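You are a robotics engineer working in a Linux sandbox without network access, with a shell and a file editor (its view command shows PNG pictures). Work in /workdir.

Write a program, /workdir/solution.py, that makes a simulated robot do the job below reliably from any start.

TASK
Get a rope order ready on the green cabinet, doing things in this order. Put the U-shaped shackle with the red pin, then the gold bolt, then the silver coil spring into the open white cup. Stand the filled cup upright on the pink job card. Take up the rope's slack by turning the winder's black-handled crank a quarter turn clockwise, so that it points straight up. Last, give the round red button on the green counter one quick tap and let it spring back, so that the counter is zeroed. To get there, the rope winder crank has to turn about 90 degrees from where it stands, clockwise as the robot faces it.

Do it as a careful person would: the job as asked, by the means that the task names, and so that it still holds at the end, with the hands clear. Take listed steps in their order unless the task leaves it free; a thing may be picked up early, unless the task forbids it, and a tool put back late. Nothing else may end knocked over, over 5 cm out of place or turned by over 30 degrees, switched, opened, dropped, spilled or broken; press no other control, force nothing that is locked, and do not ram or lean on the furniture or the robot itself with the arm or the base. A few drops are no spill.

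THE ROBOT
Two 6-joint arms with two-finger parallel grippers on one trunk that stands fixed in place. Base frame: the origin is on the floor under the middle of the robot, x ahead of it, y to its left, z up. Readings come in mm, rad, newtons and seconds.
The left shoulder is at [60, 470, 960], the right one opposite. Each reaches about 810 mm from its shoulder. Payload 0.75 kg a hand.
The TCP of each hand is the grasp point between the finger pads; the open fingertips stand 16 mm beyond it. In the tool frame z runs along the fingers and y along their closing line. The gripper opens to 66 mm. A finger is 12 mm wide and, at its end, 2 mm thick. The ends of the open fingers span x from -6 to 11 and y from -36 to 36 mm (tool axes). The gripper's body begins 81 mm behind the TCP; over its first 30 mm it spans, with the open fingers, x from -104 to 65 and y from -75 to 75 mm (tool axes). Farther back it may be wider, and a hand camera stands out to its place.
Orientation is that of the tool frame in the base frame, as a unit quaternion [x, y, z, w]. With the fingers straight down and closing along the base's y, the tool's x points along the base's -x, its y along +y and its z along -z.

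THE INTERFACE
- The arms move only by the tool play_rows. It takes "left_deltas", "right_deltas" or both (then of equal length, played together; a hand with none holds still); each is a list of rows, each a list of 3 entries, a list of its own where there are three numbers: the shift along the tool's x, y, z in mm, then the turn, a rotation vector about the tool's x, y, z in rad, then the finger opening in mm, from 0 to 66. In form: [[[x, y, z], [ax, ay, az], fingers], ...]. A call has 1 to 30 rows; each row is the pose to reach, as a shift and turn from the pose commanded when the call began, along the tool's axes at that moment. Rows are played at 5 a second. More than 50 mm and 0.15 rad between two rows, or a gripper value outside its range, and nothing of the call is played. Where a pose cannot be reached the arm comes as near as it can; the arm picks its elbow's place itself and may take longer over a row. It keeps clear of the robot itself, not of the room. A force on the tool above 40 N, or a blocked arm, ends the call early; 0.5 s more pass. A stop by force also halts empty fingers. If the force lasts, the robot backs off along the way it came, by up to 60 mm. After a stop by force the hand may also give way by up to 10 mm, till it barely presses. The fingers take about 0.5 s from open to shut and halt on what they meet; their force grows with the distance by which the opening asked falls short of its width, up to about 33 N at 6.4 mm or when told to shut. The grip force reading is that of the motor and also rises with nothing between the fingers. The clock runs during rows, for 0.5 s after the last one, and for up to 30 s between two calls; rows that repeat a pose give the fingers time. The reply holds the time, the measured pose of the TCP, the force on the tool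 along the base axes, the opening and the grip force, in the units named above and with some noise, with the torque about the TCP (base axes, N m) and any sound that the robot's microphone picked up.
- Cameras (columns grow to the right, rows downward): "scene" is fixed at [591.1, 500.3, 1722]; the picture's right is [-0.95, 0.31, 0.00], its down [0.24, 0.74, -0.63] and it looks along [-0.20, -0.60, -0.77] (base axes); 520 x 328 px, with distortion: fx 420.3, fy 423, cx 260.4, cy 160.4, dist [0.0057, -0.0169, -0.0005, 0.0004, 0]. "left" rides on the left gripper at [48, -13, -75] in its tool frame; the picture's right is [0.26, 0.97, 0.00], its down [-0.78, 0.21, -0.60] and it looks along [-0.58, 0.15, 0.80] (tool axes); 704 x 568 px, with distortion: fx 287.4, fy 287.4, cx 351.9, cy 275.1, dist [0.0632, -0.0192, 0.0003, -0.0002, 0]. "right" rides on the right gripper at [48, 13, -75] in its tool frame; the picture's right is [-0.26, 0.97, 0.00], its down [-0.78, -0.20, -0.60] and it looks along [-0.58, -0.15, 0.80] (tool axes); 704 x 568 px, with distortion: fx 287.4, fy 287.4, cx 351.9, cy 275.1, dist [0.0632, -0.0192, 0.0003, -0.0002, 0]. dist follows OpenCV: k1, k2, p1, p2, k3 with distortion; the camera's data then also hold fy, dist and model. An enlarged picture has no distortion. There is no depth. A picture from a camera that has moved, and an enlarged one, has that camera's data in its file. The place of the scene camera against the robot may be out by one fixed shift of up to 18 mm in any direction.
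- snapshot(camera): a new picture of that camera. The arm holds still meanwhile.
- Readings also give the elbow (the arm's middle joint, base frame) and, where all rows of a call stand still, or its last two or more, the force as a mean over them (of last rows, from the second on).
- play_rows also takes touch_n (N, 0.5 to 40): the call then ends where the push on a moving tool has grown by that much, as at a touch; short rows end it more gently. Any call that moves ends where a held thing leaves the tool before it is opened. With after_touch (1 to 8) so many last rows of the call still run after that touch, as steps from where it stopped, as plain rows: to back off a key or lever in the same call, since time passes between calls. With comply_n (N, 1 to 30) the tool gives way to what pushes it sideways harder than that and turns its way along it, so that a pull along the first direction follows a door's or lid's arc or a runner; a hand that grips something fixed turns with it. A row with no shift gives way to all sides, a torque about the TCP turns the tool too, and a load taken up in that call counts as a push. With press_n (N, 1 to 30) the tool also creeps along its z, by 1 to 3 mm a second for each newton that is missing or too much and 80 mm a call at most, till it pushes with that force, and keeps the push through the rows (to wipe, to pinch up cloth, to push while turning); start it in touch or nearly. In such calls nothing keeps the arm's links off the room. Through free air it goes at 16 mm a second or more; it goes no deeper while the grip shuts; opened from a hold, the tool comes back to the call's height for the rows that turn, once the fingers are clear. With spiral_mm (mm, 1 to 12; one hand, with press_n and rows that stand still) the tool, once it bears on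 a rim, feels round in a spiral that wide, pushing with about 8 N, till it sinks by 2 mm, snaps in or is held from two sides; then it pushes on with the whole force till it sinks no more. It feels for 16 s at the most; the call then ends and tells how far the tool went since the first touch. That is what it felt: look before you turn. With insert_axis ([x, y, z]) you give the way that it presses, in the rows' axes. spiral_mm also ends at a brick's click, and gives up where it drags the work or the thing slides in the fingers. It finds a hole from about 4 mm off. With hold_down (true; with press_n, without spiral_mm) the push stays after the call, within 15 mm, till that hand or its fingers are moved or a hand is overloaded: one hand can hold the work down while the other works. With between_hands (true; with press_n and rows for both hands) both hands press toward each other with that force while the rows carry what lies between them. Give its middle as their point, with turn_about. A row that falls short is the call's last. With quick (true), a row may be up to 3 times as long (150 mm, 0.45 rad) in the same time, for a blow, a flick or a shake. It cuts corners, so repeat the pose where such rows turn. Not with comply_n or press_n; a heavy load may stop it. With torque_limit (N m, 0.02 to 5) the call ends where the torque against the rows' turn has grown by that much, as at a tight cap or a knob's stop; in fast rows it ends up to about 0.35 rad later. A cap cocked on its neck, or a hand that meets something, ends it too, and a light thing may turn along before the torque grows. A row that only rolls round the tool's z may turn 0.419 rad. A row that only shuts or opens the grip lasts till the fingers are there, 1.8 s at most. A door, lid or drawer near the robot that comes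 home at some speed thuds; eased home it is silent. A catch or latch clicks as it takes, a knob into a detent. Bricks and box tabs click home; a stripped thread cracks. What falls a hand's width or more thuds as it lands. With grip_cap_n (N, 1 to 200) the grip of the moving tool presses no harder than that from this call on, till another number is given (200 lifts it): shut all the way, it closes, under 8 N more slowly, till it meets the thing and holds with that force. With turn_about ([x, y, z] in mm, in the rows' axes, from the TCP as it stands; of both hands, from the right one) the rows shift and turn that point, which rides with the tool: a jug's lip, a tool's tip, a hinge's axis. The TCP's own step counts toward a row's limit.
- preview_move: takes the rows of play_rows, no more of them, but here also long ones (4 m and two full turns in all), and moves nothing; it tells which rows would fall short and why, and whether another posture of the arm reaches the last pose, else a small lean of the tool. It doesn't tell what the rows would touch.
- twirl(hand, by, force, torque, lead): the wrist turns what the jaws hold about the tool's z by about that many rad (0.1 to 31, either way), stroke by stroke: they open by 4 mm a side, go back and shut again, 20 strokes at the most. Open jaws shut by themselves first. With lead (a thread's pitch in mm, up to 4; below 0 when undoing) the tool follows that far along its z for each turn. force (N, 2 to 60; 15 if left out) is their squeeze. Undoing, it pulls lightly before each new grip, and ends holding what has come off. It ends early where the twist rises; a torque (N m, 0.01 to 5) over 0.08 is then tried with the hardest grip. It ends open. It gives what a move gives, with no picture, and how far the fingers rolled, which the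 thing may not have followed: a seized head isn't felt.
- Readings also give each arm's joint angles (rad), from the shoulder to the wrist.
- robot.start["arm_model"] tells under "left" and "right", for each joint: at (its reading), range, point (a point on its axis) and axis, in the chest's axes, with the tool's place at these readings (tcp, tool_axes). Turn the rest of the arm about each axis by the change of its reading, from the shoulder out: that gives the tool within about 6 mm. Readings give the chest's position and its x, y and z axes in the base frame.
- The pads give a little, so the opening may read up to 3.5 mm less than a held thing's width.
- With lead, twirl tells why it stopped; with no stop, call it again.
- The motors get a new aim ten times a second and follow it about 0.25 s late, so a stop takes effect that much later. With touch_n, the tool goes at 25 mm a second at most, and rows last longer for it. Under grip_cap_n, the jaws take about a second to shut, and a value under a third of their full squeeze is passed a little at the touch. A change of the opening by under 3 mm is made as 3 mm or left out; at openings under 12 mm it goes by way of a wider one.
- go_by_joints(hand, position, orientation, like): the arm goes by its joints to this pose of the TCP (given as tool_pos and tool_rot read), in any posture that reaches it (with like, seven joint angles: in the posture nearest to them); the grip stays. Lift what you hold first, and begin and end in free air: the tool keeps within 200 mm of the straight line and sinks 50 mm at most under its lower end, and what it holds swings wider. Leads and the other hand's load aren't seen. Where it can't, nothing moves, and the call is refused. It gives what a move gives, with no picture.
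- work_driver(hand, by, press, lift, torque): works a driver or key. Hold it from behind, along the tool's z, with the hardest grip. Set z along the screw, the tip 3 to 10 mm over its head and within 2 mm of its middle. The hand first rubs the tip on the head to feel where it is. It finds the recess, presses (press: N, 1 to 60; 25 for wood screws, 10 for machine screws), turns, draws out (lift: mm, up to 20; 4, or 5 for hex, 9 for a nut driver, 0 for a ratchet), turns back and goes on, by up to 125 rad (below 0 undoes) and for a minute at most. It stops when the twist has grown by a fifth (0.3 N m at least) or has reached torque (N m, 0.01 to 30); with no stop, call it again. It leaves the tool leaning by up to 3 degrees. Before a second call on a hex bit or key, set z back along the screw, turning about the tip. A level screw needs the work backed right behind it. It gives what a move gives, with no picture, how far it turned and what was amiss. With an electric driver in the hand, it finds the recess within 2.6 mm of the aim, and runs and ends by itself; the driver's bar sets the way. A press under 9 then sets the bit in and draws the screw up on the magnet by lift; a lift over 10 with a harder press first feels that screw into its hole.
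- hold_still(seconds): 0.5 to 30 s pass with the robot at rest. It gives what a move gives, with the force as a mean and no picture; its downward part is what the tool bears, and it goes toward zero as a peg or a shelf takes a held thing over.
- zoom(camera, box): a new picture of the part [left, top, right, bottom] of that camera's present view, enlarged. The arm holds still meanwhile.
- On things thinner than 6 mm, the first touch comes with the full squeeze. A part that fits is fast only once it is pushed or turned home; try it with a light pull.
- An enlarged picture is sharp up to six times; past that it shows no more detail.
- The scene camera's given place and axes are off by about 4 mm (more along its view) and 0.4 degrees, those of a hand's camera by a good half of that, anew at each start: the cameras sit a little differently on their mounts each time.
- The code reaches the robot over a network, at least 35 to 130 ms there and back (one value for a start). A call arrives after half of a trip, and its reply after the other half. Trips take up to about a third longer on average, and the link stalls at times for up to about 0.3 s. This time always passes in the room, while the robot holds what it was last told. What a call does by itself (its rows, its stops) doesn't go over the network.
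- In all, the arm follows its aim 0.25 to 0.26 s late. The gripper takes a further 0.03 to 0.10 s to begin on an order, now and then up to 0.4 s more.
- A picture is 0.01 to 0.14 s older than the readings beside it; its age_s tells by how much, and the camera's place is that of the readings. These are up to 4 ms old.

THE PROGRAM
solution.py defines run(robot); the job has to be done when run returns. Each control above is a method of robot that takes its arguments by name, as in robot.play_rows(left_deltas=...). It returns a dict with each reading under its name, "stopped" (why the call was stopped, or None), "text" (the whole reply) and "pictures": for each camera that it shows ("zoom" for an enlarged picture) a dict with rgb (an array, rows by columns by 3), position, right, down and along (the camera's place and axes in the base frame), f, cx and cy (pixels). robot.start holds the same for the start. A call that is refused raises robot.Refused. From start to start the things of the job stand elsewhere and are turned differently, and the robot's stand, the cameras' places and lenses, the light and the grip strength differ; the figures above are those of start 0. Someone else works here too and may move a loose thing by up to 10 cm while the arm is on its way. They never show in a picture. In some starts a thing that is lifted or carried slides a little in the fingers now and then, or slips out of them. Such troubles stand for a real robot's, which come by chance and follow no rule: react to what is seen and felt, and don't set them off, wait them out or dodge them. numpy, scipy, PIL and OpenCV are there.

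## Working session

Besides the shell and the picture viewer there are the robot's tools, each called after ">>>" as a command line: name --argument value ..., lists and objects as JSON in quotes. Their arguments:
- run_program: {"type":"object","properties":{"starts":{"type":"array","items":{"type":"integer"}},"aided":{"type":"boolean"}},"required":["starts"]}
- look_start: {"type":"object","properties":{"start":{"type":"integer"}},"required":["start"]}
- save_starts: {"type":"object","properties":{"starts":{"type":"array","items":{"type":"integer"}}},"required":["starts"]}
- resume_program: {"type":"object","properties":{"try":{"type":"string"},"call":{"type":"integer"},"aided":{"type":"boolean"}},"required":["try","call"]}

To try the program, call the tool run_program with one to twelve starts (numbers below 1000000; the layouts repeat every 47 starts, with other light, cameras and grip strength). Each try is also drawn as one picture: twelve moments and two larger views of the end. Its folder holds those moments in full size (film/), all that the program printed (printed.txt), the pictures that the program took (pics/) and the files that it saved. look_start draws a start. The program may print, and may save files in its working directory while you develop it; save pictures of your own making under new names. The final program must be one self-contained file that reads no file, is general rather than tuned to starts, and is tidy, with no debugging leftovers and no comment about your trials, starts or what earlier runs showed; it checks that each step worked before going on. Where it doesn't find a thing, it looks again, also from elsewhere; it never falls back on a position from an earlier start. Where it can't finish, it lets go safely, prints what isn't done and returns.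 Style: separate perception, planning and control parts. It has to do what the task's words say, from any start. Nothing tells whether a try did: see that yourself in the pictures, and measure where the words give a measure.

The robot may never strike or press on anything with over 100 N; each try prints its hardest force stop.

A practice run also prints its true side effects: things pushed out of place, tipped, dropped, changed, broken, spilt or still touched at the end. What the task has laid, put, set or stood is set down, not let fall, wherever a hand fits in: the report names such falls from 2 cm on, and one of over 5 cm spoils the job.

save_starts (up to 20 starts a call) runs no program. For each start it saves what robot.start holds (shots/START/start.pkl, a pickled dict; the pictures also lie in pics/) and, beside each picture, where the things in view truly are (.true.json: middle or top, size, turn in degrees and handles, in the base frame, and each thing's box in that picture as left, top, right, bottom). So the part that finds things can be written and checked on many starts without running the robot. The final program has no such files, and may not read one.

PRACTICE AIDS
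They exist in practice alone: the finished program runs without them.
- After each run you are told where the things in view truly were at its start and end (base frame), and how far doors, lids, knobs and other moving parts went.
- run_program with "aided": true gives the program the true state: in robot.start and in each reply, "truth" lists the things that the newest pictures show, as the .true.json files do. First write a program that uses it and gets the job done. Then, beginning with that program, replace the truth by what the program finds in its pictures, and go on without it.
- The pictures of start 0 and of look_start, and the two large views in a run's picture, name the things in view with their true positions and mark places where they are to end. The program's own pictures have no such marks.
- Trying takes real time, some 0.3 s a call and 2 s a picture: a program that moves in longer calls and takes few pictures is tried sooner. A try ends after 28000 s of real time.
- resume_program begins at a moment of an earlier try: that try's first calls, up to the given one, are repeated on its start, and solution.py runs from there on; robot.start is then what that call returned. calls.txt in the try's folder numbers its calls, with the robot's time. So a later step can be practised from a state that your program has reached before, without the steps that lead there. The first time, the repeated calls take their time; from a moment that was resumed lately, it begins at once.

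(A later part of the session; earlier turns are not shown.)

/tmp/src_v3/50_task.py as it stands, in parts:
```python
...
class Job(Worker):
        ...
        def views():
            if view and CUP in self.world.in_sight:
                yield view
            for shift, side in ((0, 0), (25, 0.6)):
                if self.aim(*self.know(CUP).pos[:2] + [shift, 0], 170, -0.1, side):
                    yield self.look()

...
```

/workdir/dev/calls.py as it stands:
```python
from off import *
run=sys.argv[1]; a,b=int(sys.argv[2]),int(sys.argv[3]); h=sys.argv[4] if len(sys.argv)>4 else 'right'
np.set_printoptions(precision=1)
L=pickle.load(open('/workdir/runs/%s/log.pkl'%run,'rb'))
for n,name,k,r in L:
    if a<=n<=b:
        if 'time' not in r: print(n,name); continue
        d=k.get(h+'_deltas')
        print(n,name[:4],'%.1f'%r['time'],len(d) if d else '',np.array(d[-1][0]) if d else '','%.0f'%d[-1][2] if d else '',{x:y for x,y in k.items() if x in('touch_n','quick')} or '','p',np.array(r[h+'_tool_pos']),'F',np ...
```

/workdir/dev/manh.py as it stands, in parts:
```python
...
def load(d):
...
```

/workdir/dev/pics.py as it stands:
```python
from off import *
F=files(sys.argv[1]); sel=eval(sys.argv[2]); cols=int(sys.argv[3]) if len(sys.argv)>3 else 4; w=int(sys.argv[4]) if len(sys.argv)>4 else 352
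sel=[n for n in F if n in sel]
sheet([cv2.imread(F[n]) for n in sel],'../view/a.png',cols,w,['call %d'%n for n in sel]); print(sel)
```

View /workdir/runs/030_start39/film.png

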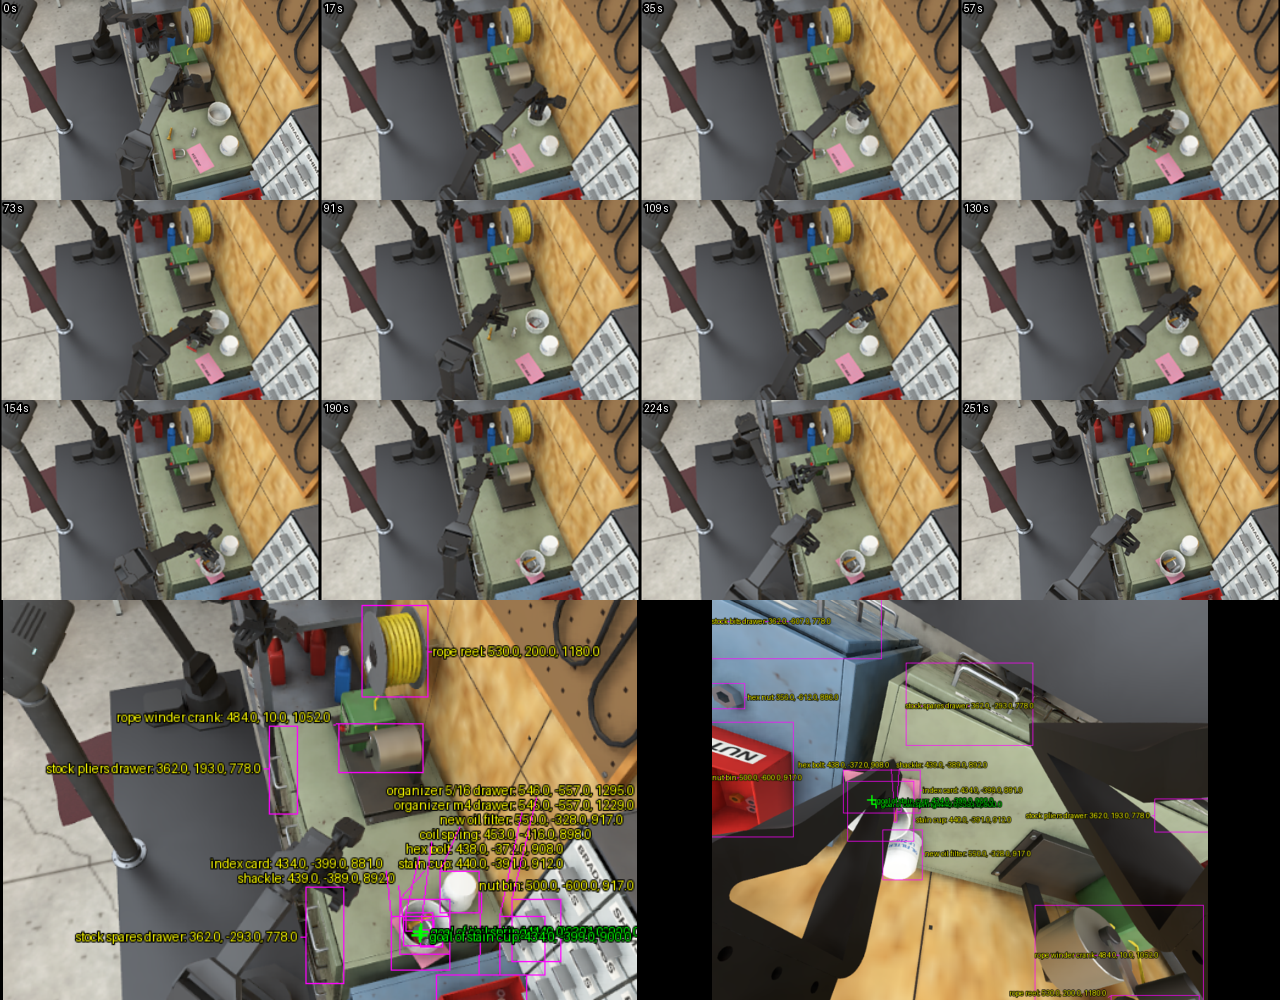

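```bash
cd /workdir/dev; W=70 python3 calls.py 030_start39 24 60; python3 pics.py 030_start39 "range(26,56)" 3 450; python3 - <<'E'
import pickle,numpy as np
np.set_printoptions(precision=1,suppress=True)
V=pickle.load(open('/workdir/runs/030_start39/views.pkl','rb'))
for v in V[:16]:
    print(v['call'],{k:((p+v['station'])[:2],round(np.degrees(y)),round(e,1)) for k,(p,y,e,s) in v['after'].items() if k in('card','shackle','cup')},v['in_sight'])
E
```

```text
24 play 29.3 3 [ 6.5  0.1 14.9] 0  p [ 506.8 -238.1  935.6] F [2.9 0.6 5.6] w 2.1 q3 1.40 
25 play 31.3 2 [0. 0. 0.] 24  p [ 506.8 -238.2  935.5] F [1.4 1.2 0.8] w 23.9 q3 1.40 
26 play 32.9 5 [ -3.8   5.3 -83.2] 24  p [ 496.3 -234.6  994.6] F [ 0.7 -0.6 -6.5] w 23.9 q3 1.30 
27 play 35.5 10 [  3.2  22.7 -51.1] 66  p [ 493.4 -213.2 1048.1] F [-0.2  0.8 -6.9] w 65.5 q3 1.25 
28 play 36.3 1 [0. 0. 0.] 66  p [ 494.  -213.  1050.6] F [-0.2 -0.4 -6.6] w 65.5 q3 1.24 
29 snapshot
30 play 38.7 7 [212.5  14.4  36.7] 66  p [ 325.9 -298.4  955.6] F [10.1  5.6  0.9] w 65.5 q3 2.03 
31 play 39.5 1 [0. 0. 0.] 66  p [ 325.4 -298.4  955.4] F [ 8.9  3.8 -0.7] w 65.5 q3 2.03 
32 snapshot
33 play 40.7 1 [ 1.1 -0.8 16.4] 66  p [ 323.7 -298.   947.4] F [-0.3 -1.3  5.6] w 65.5 q3 2.05 
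34 play 41.4 1 [-2.6 -2.9 19.1] 66  p [ 325.4 -299.2  928.8] F [1.5 2.3 5.8] w 65.5 q3 2.09 
35 play 42.4 2 [ 0.1 -0.5 16.7] 66  p [ 325.8 -300.4  911.9] F [1.2 1.4 5.6] w 65.5 q3 2.12 
36 play 43.4 2 [ 0.9  0.7 16.1] 66  p [ 325.6 -299.3  896.5] F [2.6 1.5 9.5] w 65.8 q3 2.15 
37 play 44.8 3 [0. 0. 0.] 0  p [ 325.8 -300.   896.4] F [ 3.5  1.9 15. ] w 46.3 q3 2.15 
38 play 46.4 5 [ -2.7   3.9 -57.4] 0  p [ 326.  -299.8  939.5] F [ 0.4 -0.2 -9.5] w 46.3 q3 2.06 
39 play 48.5 7 [-194.5  134.9  -56.6] 0  p [ 446.1 -237.3  986.9] F [6.6 3.4 3.3] w 0.0 q3 1.47 stopped in row 4 (right hand): the held thing left the tool; the comma
40 go_b 49.3     p [ 447.1 -238.2  986.1] F [-13.   -7.2  -3.7] w 0.0 q3 1.47 
41 play 50.7 4 [  53.9    1.  -139.6] 66  p [ 389.8 -254.3 1109.1] F [ 0.3 -0.5 -7.1] w 65.8 q3 1.38 
42 play 51.4 1 [0. 0. 0.] 66  p [ 389.5 -254.3 1110. ] F [ 2.5  1.5 -5.7] w 65.8 q3 1.38 
43 snapshot
44 play 53.5 5 [ 24.  -22.2 168.2] 66  p [ 405.1 -266.8  955.2] F [0.8 0.9 5. ] w 65.8 q3 1.70 
45 play 54.3 1 [0. 0. 0.] 66  p [ 404.6 -267.3  953.7] F [1.2 1.9 5.5] w 65.8 q3 1.70 
46 snapshot
47 play 55.4 1 [ 1.5 -1.8  9.5] 66  p [ 404.7 -268.9  945.2] F [1.4 1.2 6.1] w 65.8 q3 1.72 
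48 play 56.2 1 [ 0.5 -0.8 17.3] 66  p [ 405.  -270.3  928.3] F [1.6 1.1 5. ] w 65.8 q3 1.76 
49 play 57.2 2 [ 0.6 -1.1 16.3] 66  p [ 405.  -270.4  911.7] F [1.1 1.5 5.7] w 65.8 q3 1.79 
50 play 58.2 2 [-0.7  2.5 15.8] 66  p [ 404.3 -269.9  896.5] F [4.1 0.2 9.6] w 65.8 q3 1.82 
51 play 59.6 3 [0. 0. 0.] 0  p [ 402.5 -267.8  896.5] F [-1.9 -2.1  8. ] w 46.5 q3 1.82 
52 play 61.9 6 [ -3.7  -1.3 -61. ] 0  p [ 403.7 -269.4  939.5] F [3.2 1.9 2. ] w 0.0 q3 1.74 stopped in row 6 (right hand): the held thing left the tool; the comma
53 go_b 62.7     p [ 403.6 -270.1  939.7] F [ 1.   2.3 -6.7] w 0.0 q3 1.74 
54 play 64.3 5 [  51.    29.9 -168.7] 66  p [ 346.9 -290.3 1105.4] F [ 1.1 -0.6 -7.7] w 66.0 q3 1.61 
55 play 65.1 1 [0. 0. 0.] 66  p [ 346.4 -290.5 1106.2] F [ 1.2  0.7 -7.5] w 66.0 q3 1.61 
56 snapshot
57 play 67.1 5 [-32.4 -17.3 174.2] 66  p [ 404.2 -267.3  955.8] F [2.3 1.6 5.6] w 66.0 q3 1.71 
58 play 67.9 1 [0. 0. 0.] 66  p [ 404.5 -267.2  954.5] F [0.2 1.9 4.8] w 66.0 q3 1.71 
59 snapshot
60 play 69.0 1 [ 0.3 -0.1  9.9] 66  p [ 404.2 -268.6  944.9] F [2.  1.8 6. ] w 66.0 q3 1.73 
[29, 32, 43, 46]
0 {'cup': (array([ 560. , -157.9]), 0, 6.1), 'shackle': (array([ 317.2, -300.2]), 350, 4.9), 'card': (array([ 405.5, -343.9]), 103, 6.8)} ['oil filter', 'bolt', 'shackle', 'card', 'cup', 'spring']
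6 {'cup': (array([ 560.5, -157.4]), 0, 6.5), 'shackle': (array([ 317.2, -300.8]), 351, 4.6), 'card': (array([ 406. , -342.9]), 103, 4.4)} ['oil filter', 'bolt', 'shackle', 'card', 'cup', 'spring']
9 {'cup': (array([ 560. , -157.4]), 0, 6.1), 'shackle': (array([ 317.2, -300.8]), 351, 4.6), 'card': (array([ 406. , -342.9]), 103, 4.4)} ['oil filter', 'cup', 'card']
12 {'cup': (array([ 561.5, -157.4]), 0, 5.7), 'shackle': (array([ 317.2, -300.8]), 351, 4.6), 'card': (array([ 406. , -342.9]), 103, 4.4)} ['cup', 'spring']
15 {'cup': (array([ 559.2, -159.3]), 0, 5.2), 'shackle': (array([ 316.9, -301.6]), 351, 4.6), 'card': (array([ 404.2, -344.8]), 103, 6.9)} ['cup', 'card']
29 {'shackle': (array([ 316.9, -301.7]), 351, 4.6), 'card': (array([ 404.2, -344.8]), 103, 6.9), 'cup': (array([ 534.7, -199.3]), 0, 3.3)} ['oil filter', 'cup']
32 {'shackle': (array([ 316. , -301.6]), 351, 3.2), 'card': (array([ 404.8, -343.7]), 103, 3.9), 'cup': (array([ 534.8, -199.2]), 0, 3.3)} ['oil filter', 'shackle', 'card']
43 {'card': (array([ 431.8, -399.7]), 105, 4.1), 'cup': (array([ 535.8, -198.7]), 0, 4.4), 'shackle': (array([ 396.6, -276.9]), 45, 3.9)} ['oil filter', 'shackle', 'card', 'cup', 'spring']
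46 {'card': (array([ 432.2, -398.9]), 105, 6.6), 'cup': (array([ 535.7, -197.9]), 0, 4.4), 'shackle': (array([ 397.1, -277.1]), 45, 3.1)} ['bolt', 'shackle', 'card', 'cup', 'spring']
56 {'card': (array([ 431.7, -398.8]), 105, 4.0), 'cup': (array([ 535.7, -198.8]), 0, 4.9), 'shackle': (array([ 397.4, -276.7]), 46, 4.1)} ['oil filter', 'bolt', 'shackle', 'card', 'cup', 'spring']
59 {'card': (array([ 431.7, -398.9]), 105, 6.6), 'cup': (array([ 535.2, -197.9]), 0, 4.4), 'shackle': (array([ 397.3, -276.8]), 46, 3.1)} ['bolt', 'shackle', 'card', 'cup', 'spring']
68 {'card': (array([ 432. , -398.8]), 105, 6.6), 'cup': (array([ 535.5, -197.8]), 0, 4.4)} ['oil filter', 'cup']
76 {'card': (array([ 432.1, -398.8]), 105, 6.6), 'cup': (array([ 534.1, -197.8]), 0, 4.4), 'shackle': (array([ 539.5, -195.2]), 0, 25.0)} ['oil filter', 'cup']
79 {'card': (array([ 432.2, -398.7]), 105, 6.6), 'cup': (array([ 534.2, -197.7]), 0, 4.4)} ['bolt']
88 {'card': (array([ 432.2, -398.8]), 105, 6.6), 'cup': (array([ 533.2, -197.8]), 0, 4.7)} ['oil filter', 'cup']
96 {'card': (array([ 432.2, -398.9]), 105, 6.6), 'cup': (array([ 533.7, -197.9]), 0, 3.3)} ['oil filter', 'cup']
```

View /workdir/view/a.png

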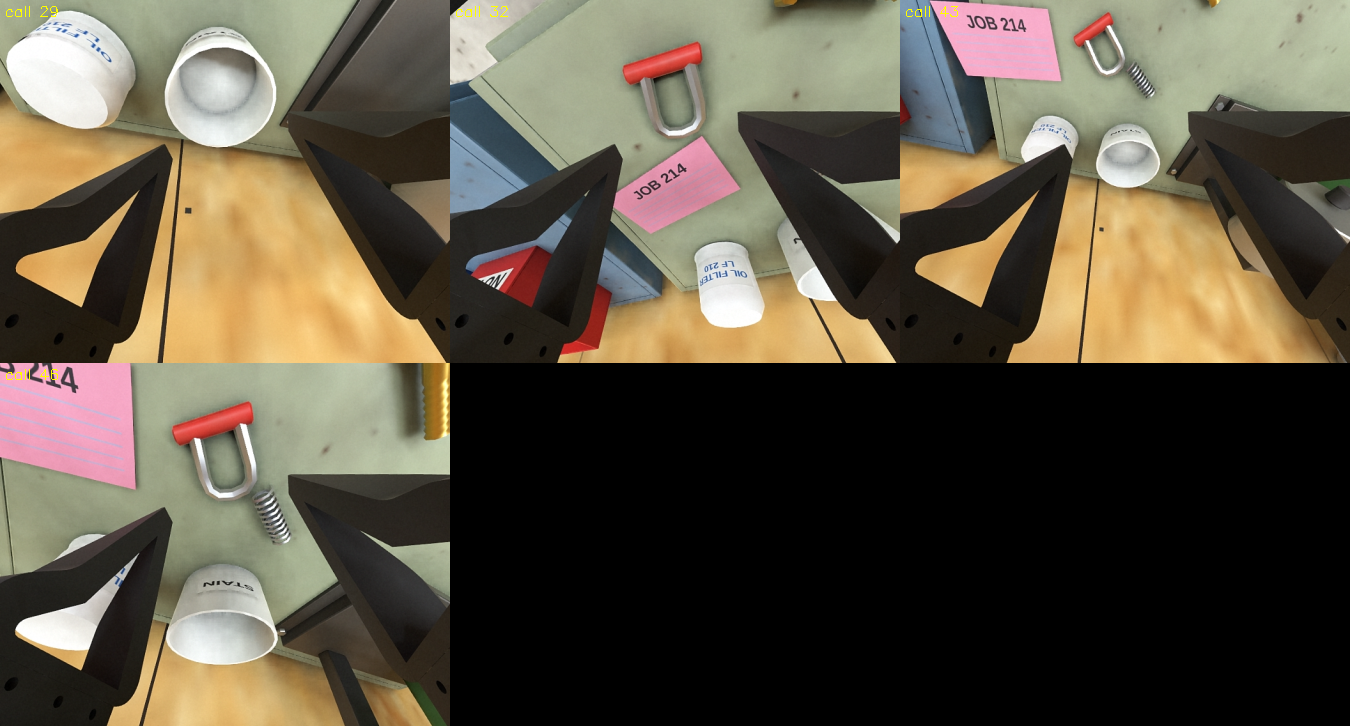

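```bash
cd /workdir; cat > solution.py <<'E'
def run(robot):
    r = robot.snapshot(camera='scene')
    for t in r.get('truth', []):
        if any(k in str(t.get('name', t)) for k in ('card', 'shackle')): print(t)
E
sed -n 34,44p runs/030_start39/calls.txt | cut -c1-150
```

```text
34 41.4 s play_rows
35 42.4 s play_rows
36 43.4 s play_rows
37 44.8 s play_rows
38 46.4 s play_rows
39 48.5 s play_rows
40 49.3 s go_by_joints
41 50.7 s play_rows
42 51.4 s play_rows
43 51.5 s snapshot
44 53.5 s play_rows
```

>>> resume_program --try "030_start39" --call 38 --aided true

```text
start 39: the program ran to its end; ended at 46 s after 1 calls; force stops 0; side effects: shackle is still touched; picture: runs/031_start39/film.png
truly, at the start (base frame, mm): shackle middle [319.0, -300.0, 885.0], turned -10.0 degrees; stain cup middle [561.0, -158.0, 910.0], turned -60.0 degrees; hex bolt middle [302.0, -194.0, 891.0], turned 64.0 degrees; coil spring middle [416.0, -216.0, 889.0], turned 58.0 degrees; index card middle [407.0, -342.0, 881.0], turned 103.0 degrees; rope winder crank middle [484.0, 12.0, 1050.0], turned to 90.0 degrees (shut 0.0, open 360.0); counter reset button middle [411.0, 195.0, 935.0], slid to -0.0 (shut 0.0, open 6.0); rope reel middle [530.0, 200.0, 1180.0], turned to 55.8 degrees (shut 0.0, open 360.0); new oil filter middle [550.0, -328.0, 917.0], turned -90.0 degrees; stock spares drawer middle [362.0, -293.0, 778.0], slid to 0.0 (shut 0.0, open 288.0); stock pliers drawer middle [362.0, 193.0, 778.0], slid to 0.0 (shut 0.0, open 288.0); stock drivers drawer middle [362.0, -50.0, 778.0], slid to 0.0 (shut 0.0, open 288.0); organizer m4 drawer middle [546.0, -557.0, 1229.0], slid to -0.0 (shut 0.0, open 116.0)
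truly, at the end (base frame, mm): shackle middle [319.0, -301.0, 929.0], turned -10.0 degrees; stain cup middle [536.0, -198.0, 910.0], turned -68.0 degrees; hex bolt middle [302.0, -194.0, 891.0], turned 64.0 degrees; coil spring middle [416.0, -216.0, 889.0], turned 58.0 degrees; index card middle [407.0, -342.0, 881.0], turned 103.0 degrees; rope winder crank middle [484.0, 12.0, 1050.0], turned to 90.0 degrees (shut 0.0, open 360.0); counter reset button middle [411.0, 195.0, 935.0], slid to -0.0 (shut 0.0, open 6.0); stock spares drawer middle [362.0, -293.0, 778.0], slid to 0.0 (shut 0.0, open 288.0); new oil filter middle [550.0, -328.0, 917.0], turned -90.0 degrees; stock brushes drawer middle [362.0, -293.0, 641.0], slid to 0.0 (shut 0.0, open 288.0); stock drivers drawer middle [362.0, -50.0, 778.0], slid to 0.0 (shut 0.0, open 288.0); nut bin middle [500.0, -600.0, 917.0], turned -90.0 degrees; stock bits drawer middle [362.0, -607.0, 778.0], slid to 0.0 (shut 0.0, open 288.0); hex nut middle [558.0, -560.0, 887.0], turned -109.0 degrees; rope reel middle [530.0, 200.0, 1180.0], turned to 55.8 degrees (shut 0.0, open 360.0); hex nut middle [550.0, -582.0, 889.0], turned -74.0 degrees
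truly, parts that move: rope winder crank turns from 0 (shut) to 360 (open) degrees: 90 at the start, 90 to 90 on the way, 90 at the end; counter reset button slides from 0 (shut) to 6 (open) mm: -0 at the start, -0 to -0 on the way, -0 at the end; rope reel turns from 0 (shut) to 360 (open) degrees: 55.8 at the start, 55.8 to 55.8 on the way, 55.8 at the end; stock spares drawer slides from 0 (shut) to 288 (open) mm: 0 at the start, 0 to 0 on the way, 0 at the end; stock pliers drawer slides from 0 (shut) to 288 (open) mm: 0 at the start, 0 to 0 on the way, 0 at the end; stock drivers drawer slides from 0 (shut) to 288 (open) mm: 0 at the start, 0 to 0 on the way, 0 at the end; organizer m4 drawer slides from 0 (shut) to 116 (open) mm: -0 at the start, -0 to -0 on the way, -0 at the end; organizer 5/16 drawer slides from 0 (shut) to 116 (open) mm: 0 at the start, 0 to 0 on the way, 0 at the end
{'name': 'shackle', 'centre': [319.0, -301.0, 929.0], 'size': [61.0, 52.0, 12.0], 'yaw': -10.0, 'tilt': 2, 'foot_top_z': [922.0, 936.0]}
{'name': 'index card', 'centre': [407.0, -342.0, 881.0], 'size': [127.0, 76.0, 2.0], 'yaw': 103.0, 'tilt': 0, 'foot_top_z': [880.0, 882.0]}
```

>>> resume_program --try "030_start39" --call 39 --aided true

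```text
start 39: the program ran to its end; ended at 49 s after 1 calls; force stops 0; side effects: job card was pushed out of place; shackle was dropped, not set down; shackle was let fall 6 cm into its place; picture: runs/032_start39/film.png
truly, at the start (base frame, mm): shackle middle [319.0, -300.0, 885.0], turned -10.0 degrees; stain cup middle [561.0, -158.0, 910.0], turned -60.0 degrees; hex bolt middle [302.0, -194.0, 891.0], turned 64.0 degrees; coil spring middle [416.0, -216.0, 889.0], turned 58.0 degrees; index card middle [407.0, -342.0, 881.0], turned 103.0 degrees; rope winder crank middle [484.0, 12.0, 1050.0], turned to 90.0 degrees (shut 0.0, open 360.0); counter reset button middle [411.0, 195.0, 935.0], slid to -0.0 (shut 0.0, open 6.0); rope reel middle [530.0, 200.0, 1180.0], turned to 55.8 degrees (shut 0.0, open 360.0); new oil filter middle [550.0, -328.0, 917.0], turned -90.0 degrees; stock spares drawer middle [362.0, -293.0, 778.0], slid to 0.0 (shut 0.0, open 288.0); stock pliers drawer middle [362.0, 193.0, 778.0], slid to 0.0 (shut 0.0, open 288.0); stock drivers drawer middle [362.0, -50.0, 778.0], slid to 0.0 (shut 0.0, open 288.0); organizer m4 drawer middle [546.0, -557.0, 1229.0], slid to -0.0 (shut 0.0, open 116.0)
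truly, at the end (base frame, mm): shackle middle [399.0, -276.0, 885.0], turned 45.0 degrees; stain cup middle [536.0, -198.0, 910.0], turned -68.0 degrees; hex bolt middle [302.0, -194.0, 891.0], turned 64.0 degrees; coil spring middle [416.0, -216.0, 889.0], turned 58.0 degrees; index card middle [433.0, -397.0, 881.0], turned 105.0 degrees; rope winder crank middle [484.0, 12.0, 1050.0], turned to 90.0 degrees (shut 0.0, open 360.0); counter reset button middle [411.0, 195.0, 935.0], slid to -0.0 (shut 0.0, open 6.0); new oil filter middle [550.0, -328.0, 917.0], turned -90.0 degrees; stock spares drawer middle [362.0, -293.0, 778.0], slid to 0.0 (shut 0.0, open 288.0); stock drivers drawer middle [362.0, -50.0, 778.0], slid to 0.0 (shut 0.0, open 288.0); rope reel middle [530.0, 200.0, 1180.0], turned to 55.8 degrees (shut 0.0, open 360.0); hex nut middle [558.0, -560.0, 887.0], turned -109.0 degrees; stock brushes drawer middle [362.0, -293.0, 641.0], slid to 0.0 (shut 0.0, open 288.0); hex nut middle [550.0, -582.0, 889.0], turned -74.0 degrees; nut bin middle [500.0, -600.0, 917.0], turned -90.0 degrees; stock pliers drawer middle [362.0, 193.0, 778.0], slid to 0.0 (shut 0.0, open 288.0)
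truly, parts that move: rope winder crank turns from 0 (shut) to 360 (open) degrees: 90 at the start, 90 to 90 on the way, 90 at the end; counter reset button slides from 0 (shut) to 6 (open) mm: -0 at the start, -0 to -0 on the way, -0 at the end; rope reel turns from 0 (shut) to 360 (open) degrees: 55.8 at the start, 55.8 to 55.8 on the way, 55.8 at the end; stock spares drawer slides from 0 (shut) to 288 (open) mm: 0 at the start, 0 to 0 on the way, 0 at the end; stock pliers drawer slides from 0 (shut) to 288 (open) mm: 0 at the start, 0 to 0 on the way, 0 at the end; stock drivers drawer slides from 0 (shut) to 288 (open) mm: 0 at the start, 0 to 0 on the way, 0 at the end; organizer m4 drawer slides from 0 (shut) to 116 (open) mm: -0 at the start, -0 to -0 on the way, -0 at the end; stock brushes drawer slides from 0 (shut) to 288 (open) mm: 0 at the start, 0 to 0 on the way, 0 at the end
{'name': 'shackle', 'centre': [399.0, -276.0, 885.0], 'size': [61.0, 52.0, 12.0], 'yaw': 45.0, 'tilt': 1, 'foot_top_z': [879.0, 892.0]}
{'name': 'index card', 'centre': [433.0, -397.0, 881.0], 'size': [127.0, 76.0, 2.0], 'yaw': 105.0, 'tilt': 0, 'foot_top_z': [880.0, 882.0]}
```

```bash
cd /workdir; cat dev/x_u.py dev/x_shape.py dev/x_slip2.py dev/x_slip.py; ls runs | tail -60 | tr '\n' ' '; cd dev; W=60 python3 calls.py 030_start39 180 208 left; W=60 python3 calls.py 030_start33 150 166 left
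```

```text
def run(robot):
    job=Job(robot); job.find_bearings(); arm=job.arm
    for x,skew in ((18,0),(24,0),(28,0),(-26,0),(10,0.6)):
        pose,opening,load=job.approach(SHACKLE, job.grasp, 60)
        s=job.know(SHACKLE)
        rot=about(2,skew)@pose.rot
        p=Pose(s.placed([x,0,4])-rot@TIP,rot)
        arm.opening=66
        arm.slide(p.back(30)); arm.settle(p.back(30)); arm.reach(p,30)
        e=arm.pose().pos-p.pos
        arm.grip(0,4); w=arm.width
        arm.slide(p.back(18),40,free=False); w2=arm.width
        arm.slide(p,40,free=False)
        print('bow',x,skew,e,w,w2)
        arm.grip(66,2); arm.slide(p.back(60)); job.world.things[SHACKLE].error=DOUBTFUL
    job.bring_cup_near()
    cup=job.know(CUP); b=job.planner().bearing(cup.pos)
    for pitch in (0,0.2):
      rot=tool_axes(b,pitch)
      for z in (900,895,890,886):
        p=Pose(at_height(cup.pos,z)-rot@TIP+50*np.tan(pitch)*heading(b)+4*heading(b)*-1,rot)
        arm.opening=20
        if z==900: job.go_to(p.back(90))
        arm.slide(p.back(5)); arm.slide(p,30); arm.settle(p)
        arm.grip(66,4)
        print('cup',pitch,z,arm.pose().pos-p.pos,arm.width)
        arm.grip(20,3)
      arm.slide(p.back(90))
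def run(robot):
    c=Ctl(robot); sc=robot.start['pictures']['scene']
    c.move('right',[300,-420,1150],ori(0,0,0))
    P=np.array([400,40,1300.])
    v=P-sc['position']; v/=np.linalg.norm(v)
    z=np.array([0.8,-0.6,0.]); z-=v*(z@v); z/=np.linalg.norm(z)
    def zoom():
        d=(np.array(c.last['left_tool_pos'])-80*z-sc['position']); u=sc['cx']+sc['f']*(d@sc['right'])/(d@sc['along']); w=sc['cy']+sc['f']*(d@sc['down'])/(d@sc['along'])
        r=robot.zoom(camera='scene',box=[int(max(0,u-130)),int(max(0,w-110)),int(min(520,u+130)),int(min(328,w+110))]); c.log('zoom',r,last={a:b for a,b in c.last.items() if a not in('pictures','truth')})
    c.move('left',[330,100,1250],ori(-30,50,0))
    for x in (v,np.cross(v,z)):
        x=x if x[2]<0 else -x
        R=np.array([x,np.cross(z,x),z]).T
        c.move('left',P,R,g=66,hold=4); zoom()
        c.move('left',P,R,g=0,hold=4); zoom()
    c.move('left',[280,400,1200],ori(0,0,0),g=66)
    c.move('right',[500,-250,1120],ori(10,50,0))
    for g in (66,50,35,20,10,0):
        c.move('right',[500,-250,1120],g=g,hold=4); c.snap('right')
    c.save()

_ap=Worker.approach; _done=set()
def _a(self,kind,plan,d):
    r=_ap(self,kind,plan,d)
    if kind is CUP and self.held and self.held[0].kind is BOLT and not _done:
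        _done.add(1); arm=self.arm; arm.slide(r[0].shifted(-12*r[0].rot[:,1]))
        least,arm.least_width=arm.least_width,-1
        arm.grip(32,2); arm.grip(0,3); arm.least_width=least; raise Trouble('fake slip')
    return r
Worker.approach=_a
def run(robot):
    job=Job(robot); job.find_bearings()
    for kind in (SHACKLE,BOLT,SPRING): job.attempt(lambda: job.put_in_cup(kind), 4)
    job.attempt(job.stand_cup_on_card,3); job.rest()

_rng=np.random.default_rng(); _count={}
_play=Arm.play
def _p(self,poses):
    key=round(self.least_width,1),len(_J[0].world.lying)
    if self.least_width>0 and len(self.load) and _count.get(key,0)<1 and self.pose().pos[2]>(925 if self.least_width>1 else 950) and _rng.random()<0.45:
        _count[key]=_count.get(key,0)+1
        k=_rng.integers(0,len(poses))
        if k: _play(self,poses[:k])
        least,self.least_width,self.opening=self.least_width,-1,min(self.width+14,66)
        _play(self,poses[k:k+2]); print('  FAKE slip',key,self.pose().pos)
        self.opening=0; _play(self,[self.command]*3); self.least_width=least
        if self.width<least: raise Trouble('fake slip')
        return _play(self,poses[k+2:]+[poses[-1]])
    return _play(self,poses)
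Arm.play=_p
_J=[]; _init=Job.__init__
def _i(self,robot): _init(self,robot); _J.append(self)
Job.__init__=_i
def _no(self): pass
Job.turn_crank=_no; Job.tap_button=_no
009_start37 009_start4 009_start46 009_start9 010_start0 010_start1 011_start0 012_start0 013_start0 014_start0 015_start1 015_start2 015_start3 015_start4 016_start4 017_start3 018_start40 019_start16 019_start30 019_start40 019_start5 019_start6 019_start7 019_start8 019_start9 020_start8 021_start3 021_start5 021_start6 022_start3 023_start3 024_start10 024_start11 024_start12 025_start10 025_start12 026_start13 026_start15 026_start17 026_start18 026_start19 026_start20 027_start22 027_start23 027_start24 027_start25 028_start27 028_start28 028_start29 028_start31 029_start13 029_start32 030_start33 030_start34 030_start35 030_start36 030_start38 030_start39 031_start39 032_start39 180 snapshot
181 play 208.9 16 [ 27.2 -54.9 101.2] 66  p [ 291.8   57.  1047.1] F [-3.3 16.4  1. ] w 66.0 q3 1.52 
182 play 209.7 1 [0. 0. 0.] 66  p [ 292.1   55.9 1045.7] F [-2.7 15.3  2.1] w 66.0 q3 1.52 
183 snapshot
184 play 211.0 2 [ 5.2  9.6 28.2] 50  p [ 316.7   62.8 1041. ] F [  2.  -16.7  -4.2] w 49.9 q3 1.54 
185 play 211.8 1 [ 0.1 -0.7  0.5] 50  p [ 318.    63.  1041.4] F [  0.6 -18.3  -4.4] w 49.9 q3 1.55 
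186 play 212.6 1 [ 0.7  0.8 -4.1] 50  p [ 317.5   63.2 1041.8] F [ 2.8 -9.3 -4.4] w 49.9 q3 1.55 
187 play 214.3 6 [-0.1  0.2 57.8] 50  p [ 369.6   76.4 1041.5] F [  4.2 -16.4  -3.7] w 49.9 q3 1.56 
188 play 215.7 3 [0. 0. 0.] 0  p [ 370.    76.7 1042.7] F [  1.4 -16.9  -0.1] w 21.8 q3 1.56 
189 play 222.3 30 [-51.2  53.4 -15.4] 0  p [ 371.7   31.9 1106.5] F [-7.4 20.5 -0.2] w 21.8 q3 1.50 
190 play 224.5 8 [-3.2 21.7 -0.9] 0  p [ 372.    10.1 1109.6] F [-6.4 20.9 -1.5] w 21.8 q3 1.47 
191 play 225.3 1 [-1.5  2.4 -0.2] 0  p [ 371.9    7.2 1109.8] F [-5.7 21.4  0. ] w 21.8 q3 1.46 
192 play 226.9 2 [0. 0. 0.] 50  p [ 371.9    7.1 1109.8] F [-0.2  0.2  0.9] w 49.9 q3 1.46 
193 play 228.5 5 [  7.9 -12.1 -83. ] 50  p [ 289.9   11.5 1083.7] F [  3.2 -17.6  -5.2] w 49.9 q3 1.58 
194 play 230.3 1 [0. 0. 0.] 66  p [ 289.7   11.8 1083.7] F [-0.6  3.8  0.2] w 65.8 q3 1.58 
195 play 231.1 1 [0. 0. 0.] 66  p [ 289.7   11.8 1083.7] F [-0.1  4.5  0.4] w 65.8 q3 1.58 
196 snapshot
197 play 237.8 29 [-138.6 -183.     7.2] 66  p [325.9 200.3 964.8] F [  2.3 -12.8  -3.9] w 65.8 q3 2.28 
198 play 238.6 1 [0. 0. 0.] 66  p [325.7 200.6 964.6] F [  3.1 -11.2  -5.1] w 65.8 q3 2.28 
199 snapshot
200 play 240.2 3 [20.9 -1.2 37.5] 0  p [347.5 199.5 936.3] F [-3.2 -2.1  5.2] w 0.0 q3 2.29 
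201 play 241.2 2 [-21.9  -7.   20.4] 0  p [373.2 195.6 940.4] F [-6.4  9.7  3. ] w 0.0 q3 2.24 
202 play 242.0 1 [-1.7  8.6 -4. ] 0  p [373.  199.4 938.3] F [ 4.7 -8.6 -2.7] w 0.0 q3 2.25 
203 play 243.4 4 [ 10.3  -1.7 -14.9] 0  p [357.4 198.6 936.7] F [  6.9 -10.2  -6.3] w 0.0 q3 2.27 
204 play 244.5 3 [-12.3   0.3 -43.1] 0  p [325.6 199.1 969.1] F [ 5.3 -9.9 -5.3] w 0.0 q3 2.27 
205 play 246.8 2 [0. 0. 0.] 66  p [325.1 199.6 968.7] F [1.5 0.3 0.7] w 66.0 q3 2.27 
206 play 247.5 1 [0. 0. 0.] 66  p [325.1 199.6 968.7] F [ 1.3 -0.7  0.5] w 66.0 q3 2.27 
207 snapshot
208 play 251.2 14 [ -70.1  136.7 -167.7] 66  p [ 213.4  336.8 1110.7] F [-0.1 -2.7 -8.1] w 66.0 q3 1.88 
150 snapshot
151 play 171.7 2 [ 7.7 11.7 31.9] 50  p [ 316.5   58.9 1048.4] F [  1.1 -19.8  -4.1] w 49.9 q3 1.54 
152 play 172.5 1 [0.  2.  0.2] 50  p [ 317.    59.  1050.4] F [  1.8 -18.1  -4.5] w 49.9 q3 1.54 
153 play 174.3 6 [ 0.8  0.1 54.1] 50  p [ 368.3   71.9 1050.3] F [  3.1 -20.2  -3.8] w 49.9 q3 1.56 
154 play 175.7 3 [0. 0. 0.] 0  p [ 368.3   72.3 1051.2] F [  2.6 -14.7   0.4] w 21.8 q3 1.56 
155 play 182.3 30 [-52.3  49.4 -15.5] 0  p [ 367.8   27.5 1113.1] F [-4.7 15.5 -0.2] w 21.8 q3 1.49 
156 play 184.6 8 [-3.2 21.7 -0.9] 0  p [ 367.9    5.5 1116.2] F [-6.4 21.1 -0.9] w 21.8 q3 1.46 
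157 play 185.4 1 [-1.9  1.3 -0.3] 0  p [ 368.     4.5 1116.1] F [-8.1 23.2  1.1] w 21.8 q3 1.45 
158 play 187.5 2 [0. 0. 0.] 50  p [ 368.     2.9 1116.1] F [-0.3  2.  -0.4] w 49.6 q3 1.45 
159 play 189.1 5 [ 14.7 -11.9 -82. ] 50  p [ 284.1    6.1 1095.2] F [  2.8 -20.1  -3. ] w 49.6 q3 1.57 
160 play 190.5 1 [0. 0. 0.] 66  p [ 284.     6.3 1095.1] F [ 0.5 -0.7  1.1] w 65.6 q3 1.57 
161 play 191.3 1 [0. 0. 0.] 66  p [ 284.     6.3 1095.1] F [-0.1 -1.2  0.6] w 65.6 q3 1.57 
162 snapshot
163 play 198.1 29 [-138.5 -183.4    9.6] 66  p [330.9 193.5 974.8] F [  3.7 -14.   -4.4] w 65.6 q3 2.25 
164 play 198.9 1 [0. 0. 0.] 66  p [330.9 193.9 974.4] F [  3.1 -13.8  -3.9] w 65.6 q3 2.25 
165 snapshot
166 play 200.3 3 [26.7 -1.5 38.3] 0  p [353.1 194.7 943.2] F [-0.4 -3.8  6.4] w 0.0 q3 2.27 
```

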